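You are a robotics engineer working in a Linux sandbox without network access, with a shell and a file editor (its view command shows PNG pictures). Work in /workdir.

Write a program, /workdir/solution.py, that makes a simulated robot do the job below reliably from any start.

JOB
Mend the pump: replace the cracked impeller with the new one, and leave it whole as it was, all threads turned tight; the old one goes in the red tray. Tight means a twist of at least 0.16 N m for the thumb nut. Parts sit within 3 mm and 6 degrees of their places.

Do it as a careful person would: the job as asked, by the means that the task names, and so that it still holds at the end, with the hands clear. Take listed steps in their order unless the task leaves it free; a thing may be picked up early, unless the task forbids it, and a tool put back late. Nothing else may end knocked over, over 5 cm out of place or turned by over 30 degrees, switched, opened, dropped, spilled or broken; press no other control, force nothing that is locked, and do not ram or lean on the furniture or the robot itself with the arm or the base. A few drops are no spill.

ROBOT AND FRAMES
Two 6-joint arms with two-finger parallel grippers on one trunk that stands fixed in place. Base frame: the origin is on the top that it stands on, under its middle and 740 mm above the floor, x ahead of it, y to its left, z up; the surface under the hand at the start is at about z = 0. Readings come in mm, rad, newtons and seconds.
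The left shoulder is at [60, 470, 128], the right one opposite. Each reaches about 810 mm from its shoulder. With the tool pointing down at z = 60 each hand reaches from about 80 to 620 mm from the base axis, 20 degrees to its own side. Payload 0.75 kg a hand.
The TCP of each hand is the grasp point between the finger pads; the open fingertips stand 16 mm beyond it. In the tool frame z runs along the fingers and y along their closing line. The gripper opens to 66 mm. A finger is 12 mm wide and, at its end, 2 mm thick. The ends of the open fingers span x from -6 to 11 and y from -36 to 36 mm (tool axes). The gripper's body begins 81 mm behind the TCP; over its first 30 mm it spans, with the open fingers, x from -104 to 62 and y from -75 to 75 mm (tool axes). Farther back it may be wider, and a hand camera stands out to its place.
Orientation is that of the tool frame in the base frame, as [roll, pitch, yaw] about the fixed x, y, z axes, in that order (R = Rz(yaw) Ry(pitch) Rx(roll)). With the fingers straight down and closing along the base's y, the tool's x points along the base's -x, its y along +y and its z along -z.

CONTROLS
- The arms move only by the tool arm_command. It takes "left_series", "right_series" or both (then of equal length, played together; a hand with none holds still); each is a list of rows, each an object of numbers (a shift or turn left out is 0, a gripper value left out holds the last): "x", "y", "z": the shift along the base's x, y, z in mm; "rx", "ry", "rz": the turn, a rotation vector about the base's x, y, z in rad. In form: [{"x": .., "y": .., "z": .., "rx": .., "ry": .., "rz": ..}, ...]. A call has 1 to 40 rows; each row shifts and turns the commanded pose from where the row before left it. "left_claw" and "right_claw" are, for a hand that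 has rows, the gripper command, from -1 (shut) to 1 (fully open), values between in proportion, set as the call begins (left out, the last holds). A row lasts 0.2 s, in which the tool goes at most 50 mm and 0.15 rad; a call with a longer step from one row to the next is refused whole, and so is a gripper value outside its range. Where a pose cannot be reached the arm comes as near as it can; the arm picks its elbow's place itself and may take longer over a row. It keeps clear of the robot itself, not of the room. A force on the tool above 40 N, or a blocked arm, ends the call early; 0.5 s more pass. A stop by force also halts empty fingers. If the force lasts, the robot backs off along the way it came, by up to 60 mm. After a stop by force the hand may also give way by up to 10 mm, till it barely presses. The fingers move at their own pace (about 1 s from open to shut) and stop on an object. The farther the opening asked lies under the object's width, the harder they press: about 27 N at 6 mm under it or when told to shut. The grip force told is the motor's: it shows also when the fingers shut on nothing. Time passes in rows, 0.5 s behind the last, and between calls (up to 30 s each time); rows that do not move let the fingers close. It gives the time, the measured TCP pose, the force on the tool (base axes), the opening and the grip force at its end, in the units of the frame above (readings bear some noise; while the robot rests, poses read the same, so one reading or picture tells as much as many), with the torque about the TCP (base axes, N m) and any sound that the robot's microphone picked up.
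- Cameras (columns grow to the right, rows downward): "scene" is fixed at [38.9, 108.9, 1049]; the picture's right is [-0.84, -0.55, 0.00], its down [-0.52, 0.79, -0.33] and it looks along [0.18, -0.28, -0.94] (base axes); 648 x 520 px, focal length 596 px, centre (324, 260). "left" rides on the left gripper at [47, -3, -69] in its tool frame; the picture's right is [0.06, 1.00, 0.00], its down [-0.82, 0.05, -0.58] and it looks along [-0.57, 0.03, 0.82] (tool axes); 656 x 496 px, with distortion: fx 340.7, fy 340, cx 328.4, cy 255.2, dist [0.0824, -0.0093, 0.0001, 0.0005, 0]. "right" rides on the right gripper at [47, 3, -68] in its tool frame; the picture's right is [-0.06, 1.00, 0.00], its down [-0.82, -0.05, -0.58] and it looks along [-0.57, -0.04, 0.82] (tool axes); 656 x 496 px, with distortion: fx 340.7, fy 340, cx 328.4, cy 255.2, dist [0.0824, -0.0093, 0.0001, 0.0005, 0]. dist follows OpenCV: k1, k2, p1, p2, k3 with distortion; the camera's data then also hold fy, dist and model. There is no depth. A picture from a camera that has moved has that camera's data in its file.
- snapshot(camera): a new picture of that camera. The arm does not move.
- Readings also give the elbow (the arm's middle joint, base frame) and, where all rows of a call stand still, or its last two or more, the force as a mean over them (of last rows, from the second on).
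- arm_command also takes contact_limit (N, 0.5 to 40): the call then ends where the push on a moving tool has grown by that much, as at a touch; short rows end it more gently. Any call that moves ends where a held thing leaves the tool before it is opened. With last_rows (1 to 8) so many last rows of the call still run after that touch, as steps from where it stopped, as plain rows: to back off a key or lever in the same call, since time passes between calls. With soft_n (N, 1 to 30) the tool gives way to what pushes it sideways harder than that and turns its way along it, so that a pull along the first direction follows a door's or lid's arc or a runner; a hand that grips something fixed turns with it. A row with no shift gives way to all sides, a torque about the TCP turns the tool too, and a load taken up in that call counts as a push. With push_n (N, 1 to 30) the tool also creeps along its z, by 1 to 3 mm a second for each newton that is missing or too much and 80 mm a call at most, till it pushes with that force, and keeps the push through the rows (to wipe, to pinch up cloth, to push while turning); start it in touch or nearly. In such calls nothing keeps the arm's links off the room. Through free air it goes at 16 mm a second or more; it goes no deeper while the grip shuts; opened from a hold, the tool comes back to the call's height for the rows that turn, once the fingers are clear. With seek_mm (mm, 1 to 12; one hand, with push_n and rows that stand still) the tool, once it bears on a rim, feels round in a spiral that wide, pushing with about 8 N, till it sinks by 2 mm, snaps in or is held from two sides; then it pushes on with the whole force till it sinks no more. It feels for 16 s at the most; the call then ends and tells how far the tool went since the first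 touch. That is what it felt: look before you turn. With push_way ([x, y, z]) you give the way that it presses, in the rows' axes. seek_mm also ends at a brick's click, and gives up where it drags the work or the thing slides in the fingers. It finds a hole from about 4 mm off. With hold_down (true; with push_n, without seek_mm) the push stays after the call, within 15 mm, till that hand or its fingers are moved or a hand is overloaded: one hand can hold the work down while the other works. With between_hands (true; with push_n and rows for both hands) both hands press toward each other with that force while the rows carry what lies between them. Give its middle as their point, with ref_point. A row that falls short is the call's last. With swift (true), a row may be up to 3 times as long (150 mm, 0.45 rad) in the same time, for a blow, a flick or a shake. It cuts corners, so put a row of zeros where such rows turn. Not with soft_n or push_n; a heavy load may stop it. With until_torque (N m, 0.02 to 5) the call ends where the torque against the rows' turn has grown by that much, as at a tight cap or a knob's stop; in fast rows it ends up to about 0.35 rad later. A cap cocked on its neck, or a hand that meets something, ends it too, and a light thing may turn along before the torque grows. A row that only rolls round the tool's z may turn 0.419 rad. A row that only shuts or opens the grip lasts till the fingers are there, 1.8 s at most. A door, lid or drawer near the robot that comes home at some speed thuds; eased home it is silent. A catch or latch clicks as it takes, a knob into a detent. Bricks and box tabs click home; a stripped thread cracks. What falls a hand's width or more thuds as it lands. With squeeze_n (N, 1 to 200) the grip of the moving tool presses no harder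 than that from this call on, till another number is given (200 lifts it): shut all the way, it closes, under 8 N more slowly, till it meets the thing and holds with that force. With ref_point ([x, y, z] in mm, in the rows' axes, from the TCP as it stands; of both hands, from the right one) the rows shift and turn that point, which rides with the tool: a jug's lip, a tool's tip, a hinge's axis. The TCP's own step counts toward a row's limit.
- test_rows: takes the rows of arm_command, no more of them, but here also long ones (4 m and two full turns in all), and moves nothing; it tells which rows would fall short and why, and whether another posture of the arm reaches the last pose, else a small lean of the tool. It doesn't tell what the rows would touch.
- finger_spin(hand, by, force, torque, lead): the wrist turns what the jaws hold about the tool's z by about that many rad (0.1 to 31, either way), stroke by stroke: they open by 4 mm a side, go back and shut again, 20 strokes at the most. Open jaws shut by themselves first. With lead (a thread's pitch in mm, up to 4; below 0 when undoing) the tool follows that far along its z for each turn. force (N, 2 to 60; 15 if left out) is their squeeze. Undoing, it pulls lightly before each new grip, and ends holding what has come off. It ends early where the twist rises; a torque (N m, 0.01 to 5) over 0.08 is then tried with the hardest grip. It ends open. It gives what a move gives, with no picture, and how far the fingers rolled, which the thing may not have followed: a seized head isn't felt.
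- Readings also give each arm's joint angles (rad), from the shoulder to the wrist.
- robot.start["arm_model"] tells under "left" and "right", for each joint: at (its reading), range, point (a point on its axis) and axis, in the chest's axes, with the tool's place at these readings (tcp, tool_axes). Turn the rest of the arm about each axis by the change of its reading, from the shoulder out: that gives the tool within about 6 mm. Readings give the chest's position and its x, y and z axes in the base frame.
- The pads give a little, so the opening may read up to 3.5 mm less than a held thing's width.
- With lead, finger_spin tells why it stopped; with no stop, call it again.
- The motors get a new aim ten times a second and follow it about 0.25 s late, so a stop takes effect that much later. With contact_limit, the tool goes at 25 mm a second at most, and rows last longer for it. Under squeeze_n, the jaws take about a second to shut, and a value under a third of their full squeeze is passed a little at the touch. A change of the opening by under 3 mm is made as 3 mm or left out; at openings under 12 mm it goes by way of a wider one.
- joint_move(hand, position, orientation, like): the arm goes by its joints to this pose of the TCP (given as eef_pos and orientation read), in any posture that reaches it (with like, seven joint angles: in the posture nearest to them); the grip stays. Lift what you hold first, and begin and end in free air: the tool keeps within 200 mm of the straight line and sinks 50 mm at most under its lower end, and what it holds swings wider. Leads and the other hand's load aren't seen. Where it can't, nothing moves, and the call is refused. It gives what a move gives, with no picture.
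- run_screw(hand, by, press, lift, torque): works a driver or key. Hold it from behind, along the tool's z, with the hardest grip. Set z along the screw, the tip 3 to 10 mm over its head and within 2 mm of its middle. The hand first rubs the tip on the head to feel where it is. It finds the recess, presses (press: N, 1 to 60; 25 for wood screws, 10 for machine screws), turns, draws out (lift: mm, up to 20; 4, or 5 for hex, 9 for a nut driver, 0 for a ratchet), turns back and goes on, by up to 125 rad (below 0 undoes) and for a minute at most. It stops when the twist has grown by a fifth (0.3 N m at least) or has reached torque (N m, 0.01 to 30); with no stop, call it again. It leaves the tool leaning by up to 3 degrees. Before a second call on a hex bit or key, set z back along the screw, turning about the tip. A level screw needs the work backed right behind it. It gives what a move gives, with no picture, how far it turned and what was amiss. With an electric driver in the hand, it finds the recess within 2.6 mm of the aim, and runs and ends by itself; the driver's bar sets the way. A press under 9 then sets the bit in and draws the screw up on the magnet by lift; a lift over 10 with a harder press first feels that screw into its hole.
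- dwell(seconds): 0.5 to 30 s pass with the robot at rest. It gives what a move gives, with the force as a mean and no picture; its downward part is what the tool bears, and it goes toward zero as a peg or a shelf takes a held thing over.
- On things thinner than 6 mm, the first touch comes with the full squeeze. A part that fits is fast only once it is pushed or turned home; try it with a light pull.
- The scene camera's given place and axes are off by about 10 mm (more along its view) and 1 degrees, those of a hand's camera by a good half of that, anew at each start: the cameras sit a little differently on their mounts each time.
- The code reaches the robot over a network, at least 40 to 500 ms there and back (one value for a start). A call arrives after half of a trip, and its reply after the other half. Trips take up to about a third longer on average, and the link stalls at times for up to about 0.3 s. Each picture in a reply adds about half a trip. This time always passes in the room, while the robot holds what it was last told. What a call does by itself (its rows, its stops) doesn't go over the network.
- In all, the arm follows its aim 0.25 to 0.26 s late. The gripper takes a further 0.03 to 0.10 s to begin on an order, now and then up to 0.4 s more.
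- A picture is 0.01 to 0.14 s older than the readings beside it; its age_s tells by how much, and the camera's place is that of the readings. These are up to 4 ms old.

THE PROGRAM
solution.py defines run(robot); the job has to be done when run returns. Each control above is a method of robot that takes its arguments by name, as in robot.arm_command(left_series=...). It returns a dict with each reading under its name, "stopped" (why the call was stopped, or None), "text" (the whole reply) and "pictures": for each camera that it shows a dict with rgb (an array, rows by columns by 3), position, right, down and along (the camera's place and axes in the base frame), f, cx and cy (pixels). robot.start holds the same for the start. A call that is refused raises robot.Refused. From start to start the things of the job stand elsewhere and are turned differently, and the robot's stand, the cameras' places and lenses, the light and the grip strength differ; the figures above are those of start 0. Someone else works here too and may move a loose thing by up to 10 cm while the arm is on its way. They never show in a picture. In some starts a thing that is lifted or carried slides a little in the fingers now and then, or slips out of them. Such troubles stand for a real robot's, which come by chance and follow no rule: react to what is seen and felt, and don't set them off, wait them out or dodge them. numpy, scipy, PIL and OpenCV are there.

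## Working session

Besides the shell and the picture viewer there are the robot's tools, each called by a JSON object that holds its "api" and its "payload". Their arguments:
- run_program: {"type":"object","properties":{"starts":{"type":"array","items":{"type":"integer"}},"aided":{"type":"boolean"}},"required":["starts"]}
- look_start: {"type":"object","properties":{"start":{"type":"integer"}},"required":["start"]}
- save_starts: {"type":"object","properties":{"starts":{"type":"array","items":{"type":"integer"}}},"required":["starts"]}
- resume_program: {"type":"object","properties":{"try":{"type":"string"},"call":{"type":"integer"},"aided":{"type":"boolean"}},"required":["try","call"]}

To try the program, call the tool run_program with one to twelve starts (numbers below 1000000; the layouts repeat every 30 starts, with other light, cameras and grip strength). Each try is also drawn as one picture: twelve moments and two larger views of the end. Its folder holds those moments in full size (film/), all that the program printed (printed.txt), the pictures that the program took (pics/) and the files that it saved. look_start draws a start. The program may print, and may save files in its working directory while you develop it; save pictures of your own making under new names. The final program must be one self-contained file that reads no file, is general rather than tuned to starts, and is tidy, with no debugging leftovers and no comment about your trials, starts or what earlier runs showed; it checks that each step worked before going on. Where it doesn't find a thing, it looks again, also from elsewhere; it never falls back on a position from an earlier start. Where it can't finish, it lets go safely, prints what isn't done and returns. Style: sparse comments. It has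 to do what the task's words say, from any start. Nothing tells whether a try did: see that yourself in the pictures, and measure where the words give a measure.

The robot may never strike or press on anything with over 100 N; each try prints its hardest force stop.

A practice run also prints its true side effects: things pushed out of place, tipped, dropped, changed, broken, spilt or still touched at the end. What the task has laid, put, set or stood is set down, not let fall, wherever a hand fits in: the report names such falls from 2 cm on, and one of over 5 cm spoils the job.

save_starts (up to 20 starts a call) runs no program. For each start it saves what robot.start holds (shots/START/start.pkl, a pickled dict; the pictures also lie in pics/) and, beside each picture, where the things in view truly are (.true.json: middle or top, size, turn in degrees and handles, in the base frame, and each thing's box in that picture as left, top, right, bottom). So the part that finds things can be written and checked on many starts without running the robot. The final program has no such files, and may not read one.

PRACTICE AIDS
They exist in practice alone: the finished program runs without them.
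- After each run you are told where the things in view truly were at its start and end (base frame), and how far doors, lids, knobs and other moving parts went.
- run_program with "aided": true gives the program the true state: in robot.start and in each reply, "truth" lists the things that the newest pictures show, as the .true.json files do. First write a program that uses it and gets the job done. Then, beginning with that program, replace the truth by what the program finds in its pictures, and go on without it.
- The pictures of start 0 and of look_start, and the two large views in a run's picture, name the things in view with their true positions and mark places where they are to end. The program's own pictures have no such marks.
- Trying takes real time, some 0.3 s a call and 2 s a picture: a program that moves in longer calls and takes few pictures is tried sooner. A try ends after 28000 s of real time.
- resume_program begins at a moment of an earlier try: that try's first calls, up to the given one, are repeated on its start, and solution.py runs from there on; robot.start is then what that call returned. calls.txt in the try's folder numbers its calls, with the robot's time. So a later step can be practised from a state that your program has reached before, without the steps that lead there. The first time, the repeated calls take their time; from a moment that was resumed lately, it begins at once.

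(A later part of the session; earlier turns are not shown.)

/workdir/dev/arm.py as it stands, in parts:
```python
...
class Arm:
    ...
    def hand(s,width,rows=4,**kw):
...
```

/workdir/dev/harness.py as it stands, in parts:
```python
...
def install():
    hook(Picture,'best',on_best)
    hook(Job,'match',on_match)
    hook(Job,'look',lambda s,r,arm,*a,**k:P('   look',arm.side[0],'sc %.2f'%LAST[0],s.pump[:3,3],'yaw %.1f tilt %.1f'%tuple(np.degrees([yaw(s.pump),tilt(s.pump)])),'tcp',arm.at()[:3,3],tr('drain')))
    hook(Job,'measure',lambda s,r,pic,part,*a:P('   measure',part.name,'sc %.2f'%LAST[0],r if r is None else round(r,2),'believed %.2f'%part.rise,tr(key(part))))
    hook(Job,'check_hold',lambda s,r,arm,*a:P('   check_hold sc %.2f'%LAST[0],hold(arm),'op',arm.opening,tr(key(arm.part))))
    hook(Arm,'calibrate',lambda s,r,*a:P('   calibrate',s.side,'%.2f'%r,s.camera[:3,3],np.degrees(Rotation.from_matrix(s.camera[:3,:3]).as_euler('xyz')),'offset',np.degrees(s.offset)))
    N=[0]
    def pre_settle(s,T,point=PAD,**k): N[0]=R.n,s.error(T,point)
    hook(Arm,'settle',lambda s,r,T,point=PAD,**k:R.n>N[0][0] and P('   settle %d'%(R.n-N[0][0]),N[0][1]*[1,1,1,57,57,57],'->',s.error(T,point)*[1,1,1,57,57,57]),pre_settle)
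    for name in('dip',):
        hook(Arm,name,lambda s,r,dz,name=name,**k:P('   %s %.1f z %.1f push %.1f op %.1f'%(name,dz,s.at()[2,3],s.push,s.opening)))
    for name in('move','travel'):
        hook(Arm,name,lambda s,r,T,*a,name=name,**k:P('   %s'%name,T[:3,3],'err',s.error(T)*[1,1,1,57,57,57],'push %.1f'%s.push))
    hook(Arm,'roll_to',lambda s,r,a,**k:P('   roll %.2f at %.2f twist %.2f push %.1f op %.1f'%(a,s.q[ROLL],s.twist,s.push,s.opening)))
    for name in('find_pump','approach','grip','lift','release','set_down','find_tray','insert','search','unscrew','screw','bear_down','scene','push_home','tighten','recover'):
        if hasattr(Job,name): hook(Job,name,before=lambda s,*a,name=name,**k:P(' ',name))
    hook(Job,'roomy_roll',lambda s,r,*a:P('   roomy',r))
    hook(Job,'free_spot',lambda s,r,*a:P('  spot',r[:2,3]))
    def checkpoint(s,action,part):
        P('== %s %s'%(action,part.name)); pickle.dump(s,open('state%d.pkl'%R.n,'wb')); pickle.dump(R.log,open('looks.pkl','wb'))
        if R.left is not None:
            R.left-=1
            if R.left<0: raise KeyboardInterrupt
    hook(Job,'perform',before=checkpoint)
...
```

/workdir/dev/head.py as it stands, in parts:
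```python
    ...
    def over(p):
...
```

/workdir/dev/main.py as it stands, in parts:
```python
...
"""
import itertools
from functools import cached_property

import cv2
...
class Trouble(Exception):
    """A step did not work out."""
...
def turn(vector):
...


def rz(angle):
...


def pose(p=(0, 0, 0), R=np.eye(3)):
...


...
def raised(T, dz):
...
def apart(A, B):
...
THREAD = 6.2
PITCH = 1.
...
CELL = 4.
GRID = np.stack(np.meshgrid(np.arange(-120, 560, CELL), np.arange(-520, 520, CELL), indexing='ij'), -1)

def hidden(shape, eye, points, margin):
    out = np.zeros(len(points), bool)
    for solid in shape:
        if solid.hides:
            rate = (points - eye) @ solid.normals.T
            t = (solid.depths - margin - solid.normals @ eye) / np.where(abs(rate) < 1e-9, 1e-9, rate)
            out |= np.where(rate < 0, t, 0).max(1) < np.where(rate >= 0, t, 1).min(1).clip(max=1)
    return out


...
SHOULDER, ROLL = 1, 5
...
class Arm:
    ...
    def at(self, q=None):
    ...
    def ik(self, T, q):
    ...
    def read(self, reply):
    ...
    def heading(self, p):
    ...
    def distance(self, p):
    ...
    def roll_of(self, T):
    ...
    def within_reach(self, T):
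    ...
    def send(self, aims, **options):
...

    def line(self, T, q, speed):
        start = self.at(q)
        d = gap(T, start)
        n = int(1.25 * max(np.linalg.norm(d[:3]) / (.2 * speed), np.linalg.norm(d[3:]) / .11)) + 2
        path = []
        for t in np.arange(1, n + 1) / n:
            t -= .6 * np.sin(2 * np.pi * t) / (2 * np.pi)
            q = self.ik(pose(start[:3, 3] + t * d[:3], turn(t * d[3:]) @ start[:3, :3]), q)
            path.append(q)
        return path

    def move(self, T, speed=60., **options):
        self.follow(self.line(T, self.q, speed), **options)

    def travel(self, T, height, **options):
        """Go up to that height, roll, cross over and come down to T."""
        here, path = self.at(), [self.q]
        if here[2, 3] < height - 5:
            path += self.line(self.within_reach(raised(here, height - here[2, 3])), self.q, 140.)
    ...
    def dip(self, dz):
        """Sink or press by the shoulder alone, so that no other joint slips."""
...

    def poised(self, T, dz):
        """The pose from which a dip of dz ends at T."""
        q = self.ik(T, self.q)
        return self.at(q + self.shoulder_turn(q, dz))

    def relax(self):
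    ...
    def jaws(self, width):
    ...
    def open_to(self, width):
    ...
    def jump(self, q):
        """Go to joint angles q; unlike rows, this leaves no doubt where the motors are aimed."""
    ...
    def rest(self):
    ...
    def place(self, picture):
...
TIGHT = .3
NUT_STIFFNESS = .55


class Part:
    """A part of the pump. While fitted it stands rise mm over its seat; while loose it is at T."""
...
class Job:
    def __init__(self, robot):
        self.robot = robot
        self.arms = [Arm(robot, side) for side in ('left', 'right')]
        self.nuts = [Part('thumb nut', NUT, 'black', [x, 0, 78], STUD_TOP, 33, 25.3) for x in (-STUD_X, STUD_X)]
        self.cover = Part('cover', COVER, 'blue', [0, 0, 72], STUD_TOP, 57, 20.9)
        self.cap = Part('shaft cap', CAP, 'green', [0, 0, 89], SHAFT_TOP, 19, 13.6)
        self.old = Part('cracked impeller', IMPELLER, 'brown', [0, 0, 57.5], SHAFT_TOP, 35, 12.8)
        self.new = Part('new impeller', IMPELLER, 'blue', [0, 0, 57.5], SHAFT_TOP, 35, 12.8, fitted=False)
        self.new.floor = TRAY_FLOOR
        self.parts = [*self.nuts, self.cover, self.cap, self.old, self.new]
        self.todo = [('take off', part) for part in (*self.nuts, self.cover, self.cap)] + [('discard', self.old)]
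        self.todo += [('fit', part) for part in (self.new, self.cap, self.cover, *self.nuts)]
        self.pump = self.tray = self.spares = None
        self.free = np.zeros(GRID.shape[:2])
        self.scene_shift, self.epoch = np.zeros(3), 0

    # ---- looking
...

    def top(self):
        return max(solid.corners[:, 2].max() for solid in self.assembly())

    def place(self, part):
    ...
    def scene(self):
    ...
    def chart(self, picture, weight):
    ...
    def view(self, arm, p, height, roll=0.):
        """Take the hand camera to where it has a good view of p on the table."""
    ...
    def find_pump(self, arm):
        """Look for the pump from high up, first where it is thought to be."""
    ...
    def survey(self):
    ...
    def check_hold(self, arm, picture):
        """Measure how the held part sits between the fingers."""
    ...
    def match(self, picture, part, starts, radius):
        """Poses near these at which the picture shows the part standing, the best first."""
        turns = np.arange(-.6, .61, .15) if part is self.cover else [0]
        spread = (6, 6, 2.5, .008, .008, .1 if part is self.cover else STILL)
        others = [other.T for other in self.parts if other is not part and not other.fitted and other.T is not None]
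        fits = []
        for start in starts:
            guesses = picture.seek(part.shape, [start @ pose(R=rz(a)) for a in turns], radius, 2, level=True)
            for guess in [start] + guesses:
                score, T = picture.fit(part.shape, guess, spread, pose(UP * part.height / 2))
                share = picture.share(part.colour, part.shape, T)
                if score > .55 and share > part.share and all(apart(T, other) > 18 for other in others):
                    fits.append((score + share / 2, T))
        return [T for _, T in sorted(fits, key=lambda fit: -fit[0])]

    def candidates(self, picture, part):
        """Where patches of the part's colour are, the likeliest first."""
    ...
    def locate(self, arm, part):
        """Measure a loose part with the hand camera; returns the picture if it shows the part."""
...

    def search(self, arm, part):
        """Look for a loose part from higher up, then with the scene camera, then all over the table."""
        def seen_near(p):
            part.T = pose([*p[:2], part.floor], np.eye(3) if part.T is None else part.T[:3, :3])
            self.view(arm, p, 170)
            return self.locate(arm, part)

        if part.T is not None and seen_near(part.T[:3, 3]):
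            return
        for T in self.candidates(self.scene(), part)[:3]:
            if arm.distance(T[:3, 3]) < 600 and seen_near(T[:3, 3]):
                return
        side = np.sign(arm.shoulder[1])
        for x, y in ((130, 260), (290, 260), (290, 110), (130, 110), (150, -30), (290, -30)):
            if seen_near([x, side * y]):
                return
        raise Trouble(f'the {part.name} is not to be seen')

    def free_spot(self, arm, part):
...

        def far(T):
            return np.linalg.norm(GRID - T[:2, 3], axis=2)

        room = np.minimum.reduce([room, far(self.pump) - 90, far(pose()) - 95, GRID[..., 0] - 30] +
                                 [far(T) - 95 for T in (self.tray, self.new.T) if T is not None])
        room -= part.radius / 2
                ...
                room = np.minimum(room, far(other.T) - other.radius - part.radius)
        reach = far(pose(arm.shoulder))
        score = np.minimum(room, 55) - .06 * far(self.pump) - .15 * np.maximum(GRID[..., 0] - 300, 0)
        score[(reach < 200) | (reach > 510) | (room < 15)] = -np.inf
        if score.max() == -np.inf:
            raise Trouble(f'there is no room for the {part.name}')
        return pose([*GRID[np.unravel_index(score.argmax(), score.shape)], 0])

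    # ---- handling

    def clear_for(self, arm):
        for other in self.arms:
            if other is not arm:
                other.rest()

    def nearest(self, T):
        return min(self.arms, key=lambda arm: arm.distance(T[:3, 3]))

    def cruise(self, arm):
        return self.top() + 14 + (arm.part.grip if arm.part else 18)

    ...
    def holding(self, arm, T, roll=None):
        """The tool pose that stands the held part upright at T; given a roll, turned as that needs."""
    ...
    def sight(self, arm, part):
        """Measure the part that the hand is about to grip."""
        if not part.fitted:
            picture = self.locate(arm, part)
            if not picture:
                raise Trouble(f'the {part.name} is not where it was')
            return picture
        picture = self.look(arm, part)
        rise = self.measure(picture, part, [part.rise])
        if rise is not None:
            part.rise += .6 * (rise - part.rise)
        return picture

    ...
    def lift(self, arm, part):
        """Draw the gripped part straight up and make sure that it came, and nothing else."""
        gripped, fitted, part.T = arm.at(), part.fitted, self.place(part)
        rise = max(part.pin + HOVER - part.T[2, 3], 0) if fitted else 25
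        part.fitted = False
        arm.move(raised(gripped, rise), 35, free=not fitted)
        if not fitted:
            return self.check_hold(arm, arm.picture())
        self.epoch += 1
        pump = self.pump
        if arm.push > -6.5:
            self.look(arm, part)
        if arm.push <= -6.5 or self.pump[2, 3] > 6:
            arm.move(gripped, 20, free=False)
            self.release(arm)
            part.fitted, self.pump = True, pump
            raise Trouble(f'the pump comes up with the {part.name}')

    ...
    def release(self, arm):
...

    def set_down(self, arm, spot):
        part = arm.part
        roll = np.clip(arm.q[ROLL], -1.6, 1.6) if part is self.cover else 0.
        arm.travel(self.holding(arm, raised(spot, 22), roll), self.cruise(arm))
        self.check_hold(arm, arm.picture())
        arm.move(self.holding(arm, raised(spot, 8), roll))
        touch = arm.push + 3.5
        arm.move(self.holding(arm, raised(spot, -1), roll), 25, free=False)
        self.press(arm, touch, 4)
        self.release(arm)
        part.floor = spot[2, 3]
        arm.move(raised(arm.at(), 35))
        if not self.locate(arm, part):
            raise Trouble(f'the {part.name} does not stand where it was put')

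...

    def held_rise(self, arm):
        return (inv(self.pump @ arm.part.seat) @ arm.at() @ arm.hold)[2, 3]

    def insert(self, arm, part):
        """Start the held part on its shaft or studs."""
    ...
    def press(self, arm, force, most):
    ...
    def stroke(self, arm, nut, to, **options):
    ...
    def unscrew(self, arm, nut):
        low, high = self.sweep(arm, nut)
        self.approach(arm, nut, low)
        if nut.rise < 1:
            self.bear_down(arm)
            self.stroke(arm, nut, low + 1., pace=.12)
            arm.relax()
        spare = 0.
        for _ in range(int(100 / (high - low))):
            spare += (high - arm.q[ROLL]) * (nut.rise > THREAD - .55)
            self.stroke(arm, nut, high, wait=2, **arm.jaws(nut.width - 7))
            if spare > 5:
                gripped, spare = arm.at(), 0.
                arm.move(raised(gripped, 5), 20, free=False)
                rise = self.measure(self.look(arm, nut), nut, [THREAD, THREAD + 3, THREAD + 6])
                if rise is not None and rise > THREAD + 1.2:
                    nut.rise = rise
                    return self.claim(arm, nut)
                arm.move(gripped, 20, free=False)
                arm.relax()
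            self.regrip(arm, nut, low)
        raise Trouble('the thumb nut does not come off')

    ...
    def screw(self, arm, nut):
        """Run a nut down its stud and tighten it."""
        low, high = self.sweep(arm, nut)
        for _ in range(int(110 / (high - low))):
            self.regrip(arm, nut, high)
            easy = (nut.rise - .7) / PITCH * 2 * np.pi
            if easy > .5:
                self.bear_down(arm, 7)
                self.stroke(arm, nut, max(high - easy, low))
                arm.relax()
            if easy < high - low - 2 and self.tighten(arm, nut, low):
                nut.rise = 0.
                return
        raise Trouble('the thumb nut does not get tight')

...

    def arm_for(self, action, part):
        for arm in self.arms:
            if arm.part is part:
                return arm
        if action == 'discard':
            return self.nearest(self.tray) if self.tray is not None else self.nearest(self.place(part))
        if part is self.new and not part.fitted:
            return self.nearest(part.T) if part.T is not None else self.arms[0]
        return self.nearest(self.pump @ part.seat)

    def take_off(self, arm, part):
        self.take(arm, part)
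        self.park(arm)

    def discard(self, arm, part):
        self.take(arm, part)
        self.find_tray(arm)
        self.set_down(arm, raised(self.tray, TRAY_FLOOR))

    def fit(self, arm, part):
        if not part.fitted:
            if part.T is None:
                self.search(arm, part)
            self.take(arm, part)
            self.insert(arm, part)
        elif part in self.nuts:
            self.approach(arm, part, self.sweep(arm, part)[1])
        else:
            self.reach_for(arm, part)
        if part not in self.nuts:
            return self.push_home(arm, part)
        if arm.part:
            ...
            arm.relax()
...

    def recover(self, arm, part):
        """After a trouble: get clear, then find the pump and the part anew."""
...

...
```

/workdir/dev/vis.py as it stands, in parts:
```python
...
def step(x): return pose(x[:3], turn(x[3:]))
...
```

View /workdir/dev/a.png

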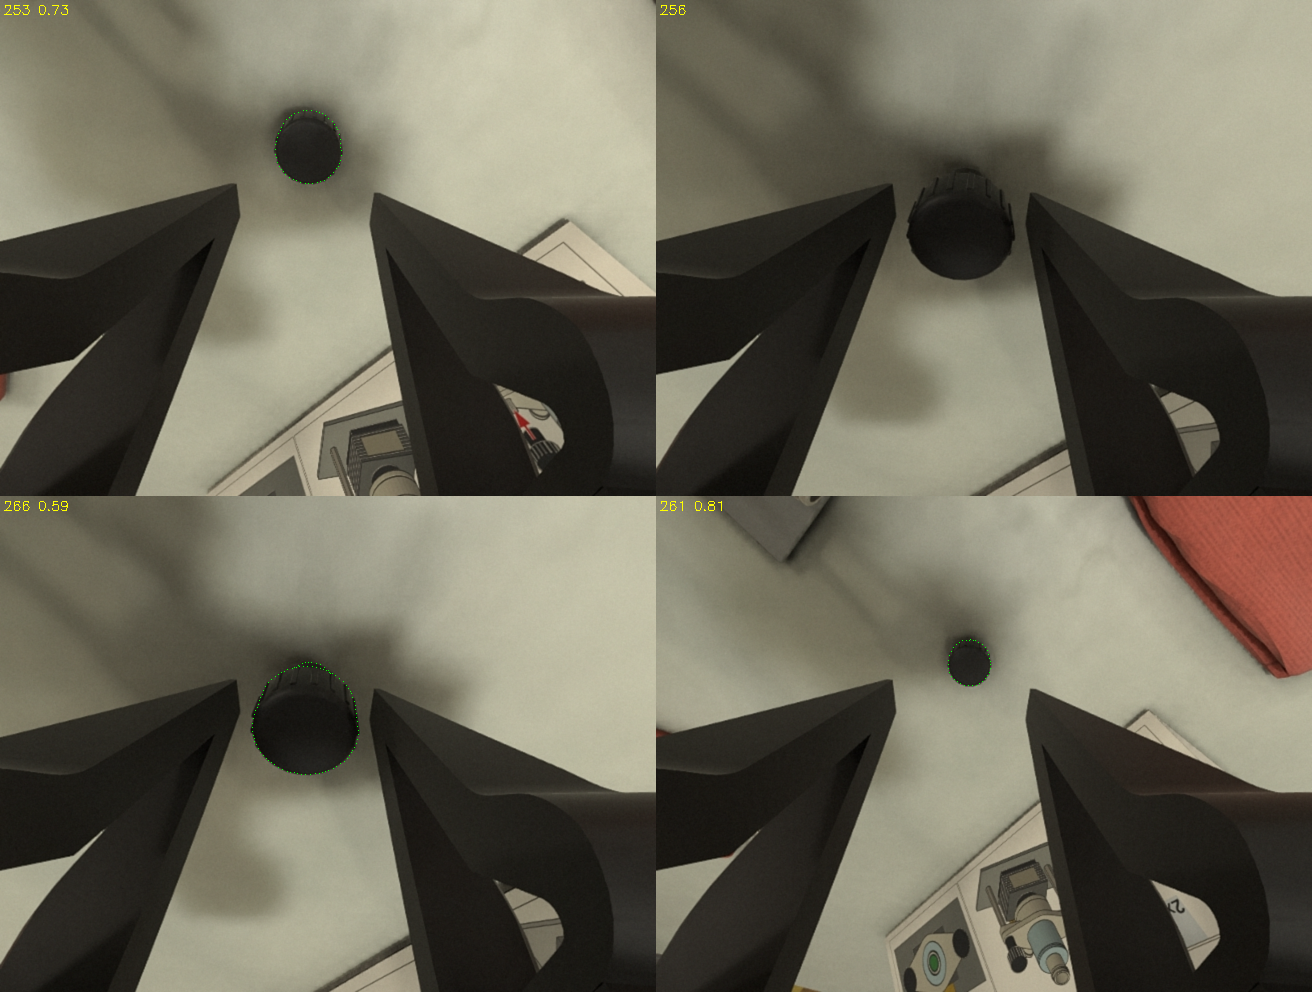

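```bash
cd /workdir; python - <<'E'
def edit(p,pairs):
    s=open(p).read()
    for a,b in pairs:
        if isinstance(a,tuple):
            i=s.index(a[0]); j=s.index(a[1],i) if a[1] else len(s); s=s[:i]+b+s[j:]
        else:
            assert s.count(a)==1,(s.count(a),a); s=s.replace(a,b)
    open(p,'w').write(s)
open('dev/ed.py','w').write('''def edit(p,pairs):
    p='/workdir/dev/src/'+p; s=open(p).read()
    for a,b in pairs:
        if isinstance(a,tuple):
            i=s.index(a[0]); j=s.index(a[1],i) if a[1] else len(s); s=s[:i]+b+s[j:]
        else:
            assert s.count(a)==1,(s.count(a),a); s=s.replace(a,b)
    open(p,'w').write(s)
''')
edit('dev/src/a_geometry.py',[("import itertools\n","import itertools\nfrom contextlib import suppress\n")])
edit('dev/src/c_arm.py',[(("    def line(self","    def move(self"),'''    def line(self, T, q, speed):
        """Joint poses along an eased straight line, bent round the trunk where it would pass too near."""
        start = self.at(q)
        ends = np.array([start[:3, 3], T[:3, 3]])
        first, last = (rz(-self.heading(A[:3, 3])) @ A[:3, :3] for A in (start, T))
        spin = Rotation.from_matrix(last @ first.T).as_rotvec()
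        clear = min(*np.hypot(*ends[:, :2].T), 160.)
        n = int(1.25 * max(np.linalg.norm(ends[1] - ends[0]) / (.2 * speed), np.linalg.norm(spin) / .11)) + 2
        path = []
        for t in np.arange(1, n + 1) / n:
            t -= .6 * np.sin(2 * np.pi * t) / (2 * np.pi)
            p = [1 - t, t] @ ends
            p[:2] *= max(clear / np.hypot(*p[:2]), 1)
            q = self.ik(pose(p, rz(self.heading(p)) @ turn(t * spin) @ first), q)
            path.append(q)
        return path

'''),
("    def poised(self",'''    def tug(self, dz):
        """Pull straight up in one brisk step."""
        self.dip(-1)
        self.send([self.aim + self.ik(raised(self.at(), dz), self.q) - self.q])

    def poised(self''')])
edit('dev/src/d_job.py',[
("        self.scene_shift, self.epoch = np.zeros(3), 0\n","        self.scene_shift, self.epoch, self.tries = np.zeros(3), 0, 0\n"),
("                if score > .55 and share > part.share and all(apart(T, other) > 18 for other in others):",
 "                sure = score > (.42 if share > .9 else .55) and share > part.share\n                if sure and all(apart(T, other) > 18 for other in others):"),
(("    def search(self","    # ---- handling"),'''    def tour(self, places, arms, height=170):
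        """Take a hand camera to each of these places in turn and then all over the table."""
        stops = [(min(arms, key=lambda arm: arm.distance(p)), p) for p in places]
        for arm in sorted(arms, key=lambda arm: arm.resting):
            side = np.sign(arm.shoulder[1])
            stops += [(arm, np.array([x, side * y, 0])) for x, y in LOOKOUTS]
        for arm, p in stops:
            if arm.distance(p) < 620:
                self.clear_for(arm)
                self.view(arm, p, height)
                yield arm, p

    def search(self, part):
        """Look for a loose part where it was, then where the scene camera suggests, then all over."""
        def hints():
            if part.T is not None:
                yield [part.T[:3, 3]], 1
            yield [T[:3, 3] for T in self.candidates(self.scene(), part)[:3]], None

        for places, most in hints():
            for arm, p in itertools.islice(self.tour(places, self.arms), most):
                part.T = pose([*p[:2], part.floor], np.eye(3) if part.T is None else part.T[:3, :3])
                if self.locate(arm, part):
                    return
        raise Trouble(f'the {part.name} is not to be seen')

    def find_tray(self, arms):
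        for arm, _ in self.tour([] if self.tray is None else [self.tray[:3, 3]], arms):
            tray = arm.picture().tray()
            if tray is not None:
                self.tray = tray
                return
        raise Trouble('the red tray is not to be seen')

    def room(self, part):
        """For each cell of the grid, how much bare table a part would have around it there."""
        free = cv2.morphologyEx(np.uint8(self.free > 0), cv2.MORPH_CLOSE, np.ones((3, 3), np.uint8))
        rooms = [cv2.distanceTransform(free, cv2.DIST_L2, 5) * CELL, far(self.pump) - 90, far(pose()) - 95,
                 GRID[..., 0] - 30] + [far(T) - 95 for T in (self.tray, self.new.T) if T is not None]
        room = np.minimum.reduce(rooms) - part.radius / 2
        for other in self.loose(part):
            room = np.minimum(room, far(other.T) - other.radius - part.radius)
        return room

    def free_spot(self, arm, part):
        """A bare place on the table with room for the hand."""
        room, reach = self.room(part), far(pose(arm.shoulder))
        score = np.minimum(room, 55) - .06 * far(self.pump) - .15 * np.maximum(GRID[..., 0] - 300, 0)
        score[(reach < 200) | (reach > 510) | (room < 15)] = -np.inf
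        if score.max() == -np.inf:
            raise Trouble(f'there is no room for the {part.name}')
        return pose([*GRID[np.unravel_index(score.argmax(), score.shape)], 0])

'''),
("        others = [other.T for other in self.parts if other is not part and not other.fitted and other.T is not None]\n",""),
("all(apart(T, other) > 18 for other in others)","all(apart(T, other.T) > 18 for other in self.loose(part))"),
("    def top(self):",'''    def loose(self, but):
        return [part for part in self.parts if part is not but and not part.fitted and part.T is not None]

    def top(self):'''),
("""        if rise is not None:
            part.rise += .6 * (rise - part.rise)
""","""        if rise is not None and (part not in self.nuts or abs(rise - part.rise) > 1.6):
            part.rise += .6 * (rise - part.rise)
"""),
("""        arm.move(raised(gripped, rise), 35, free=not fitted)
""","""        if fitted and part is self.cap:
            arm.tug(18 + 7 * self.tries)
        else:
            arm.move(raised(gripped, rise), 35, free=not fitted)
"""),
(("    def set_down(self","    def held_rise"),'''    def carry(self, arm, spot, height):
        """Bring the held part over a spot; returns the picture that shows it still in the hand."""
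        roll = np.clip(arm.q[ROLL], -1.6, 1.6) if arm.part is self.cover else 0.
        arm.travel(arm.within_reach(self.holding(arm, raised(spot, height), roll)), self.cruise(arm))
        picture = arm.picture()
        self.check_hold(arm, picture)
        return picture

    def set_down(self, arm, spot):
        part, roll = arm.part, arm.roll_of(arm.at())
        arm.move(self.holding(arm, raised(spot, 8), roll))
        touch = arm.push + 3.5
        arm.move(self.holding(arm, raised(spot, -1), roll), 25, free=False)
        self.press(arm, touch, 4)
        self.release(arm)
        part.floor = spot[2, 3]
        arm.move(raised(arm.at(), 35))
        if not self.locate(arm, part):
            raise Trouble(f'the {part.name} does not stand where it was put')

    def park(self, arm):
        for _ in range(4):
            spot = self.free_spot(arm, arm.part)
            self.chart(self.carry(arm, spot, 70), 2)
            if self.room(arm.part).flat[far(spot).argmin()] > 12:
                return self.set_down(arm, spot)
        raise Trouble(f'there is no room for the {arm.part.name}')

'''),
(("        spare = 0.\n","                arm.move(raised(gripped, 5)"),'''        for _ in range(int(100 / (high - low))):
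            self.stroke(arm, nut, high, wait=2, **arm.jaws(nut.width - 7))
            if nut.rise >= THREAD:
                gripped = arm.at()
'''),
("(nut.rise - .7) / PITCH","(nut.rise - .45) / PITCH"),
(("    def arm_for(self","    def take_off"),'''    def arm_for(self, action, part):
        for arm in self.arms:
            if arm.part is part:
                return arm
        if action == 'discard':
            self.find_tray(self.arms)
        if not part.fitted and part.T is None:
            self.search(part)
        ends = [self.place(part), self.tray if action == 'discard' else self.pump @ part.seat]
        return min(self.arms, key=lambda arm: max(arm.distance(T[:3, 3]) for T in ends))

'''),
("""        self.find_tray(arm)
        self.set_down""","""        self.find_tray([arm])
        self.carry(arm, self.tray, 45)
        self.set_down"""),
("""            if part.T is None:
                self.search(arm, part)
""",""),
(("    def nearest(self","    def cruise"),""),
(("    def recover(self",None),'''    def back_off(self, arm):
        """Get clear, keeping hold of a loose part only."""
        part = arm.part
        if part and (part.fitted or abs(arm.opening - part.width) > 4):
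            arm.part, part.T = None, arm.at() @ arm.hold
        arm.relax()
        if not arm.part and arm.opening < 30:
            arm.open_to(max(arm.opening + 10, 24))
        arm.move(arm.within_reach(raised(arm.at(), max(self.cruise(arm) - arm.at()[2, 3], 10))), 50, free=False)
        if arm.adrift:
            arm.jump(arm.q)

    def recover(self, part):
        """After a trouble: get clear, then find the pump or the part anew."""
        for arm in self.arms:
            if not arm.resting:
                self.back_off(arm)
                if part.fitted or arm.part:
                    self.find_pump(arm)
        if not part.fitted and not any(arm.part for arm in self.arms):
            self.search(part)

    def perform(self, action, part):
        for self.tries in range(TRIES):
            try:
                if self.tries:
                    self.recover(part)
                arm = self.arm_for(action, part)
                self.clear_for(arm)
                return getattr(self, action.replace(' ', '_'))(arm, part)
            except (Trouble, self.robot.Refused) as trouble:
                print(f'Trouble: {trouble}.')
        raise Trouble(f'could not {action} the {part.name}')

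    def work(self):
        if self.pump is None:
            self.survey()
        while self.todo:
            self.perform(*self.todo[0])
            del self.todo[0]

    def withdraw(self):
        """Put down whatever is held and take the hands away."""
        for arm in self.arms:
            if self.todo and self.pump is not None and not arm.resting:
                with suppress(Trouble, self.robot.Refused):
                    self.back_off(arm)
                    if arm.part:
                        self.park(arm)
            with suppress(Trouble, self.robot.Refused):
                arm.rest()


def run(robot):
    job = Job(robot)
    try:
        job.work()
    except (Trouble, robot.Refused) as trouble:
        print(f'Stopped: {trouble}. Not done:', ', '.join(f'{action} the {part.name}' for action, part in job.todo))
    job.withdraw()
'''),
("NUT_STIFFNESS = .55\n","NUT_STIFFNESS = .55\nTRIES = 6\nLOOKOUTS = [(140, 240), (290, 240), (290, 100), (140, 100), (130, 380), (290, 380)]\n"),
])
edit('dev/src/b_vision.py',[("def hidden(",'''def far(T):
    return np.linalg.norm(GRID - T[:2, 3], axis=2)


def hidden(''')])
E
sed -i "s/'scene','push_home'/'scene','carry','back_off','push_home'/; s/for name in('dip',)/for name in('dip','tug')/" dev/harness.py
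python dev/build.py dev; python -m pyflakes dev/main.py 2>&1 | head; python -c "
import sys; sys.path.insert(0,'dev'); import harness"; grep -n "nearest\|self.search\|find_tray" dev/main.py
```

```text
python3.13: No module named pyflakes
962:    def find_tray(self, arms):
1320:            self.find_tray(self.arms)
1322:            self.search(part)
1332:        self.find_tray([arm])
1380:            self.search(part)
```

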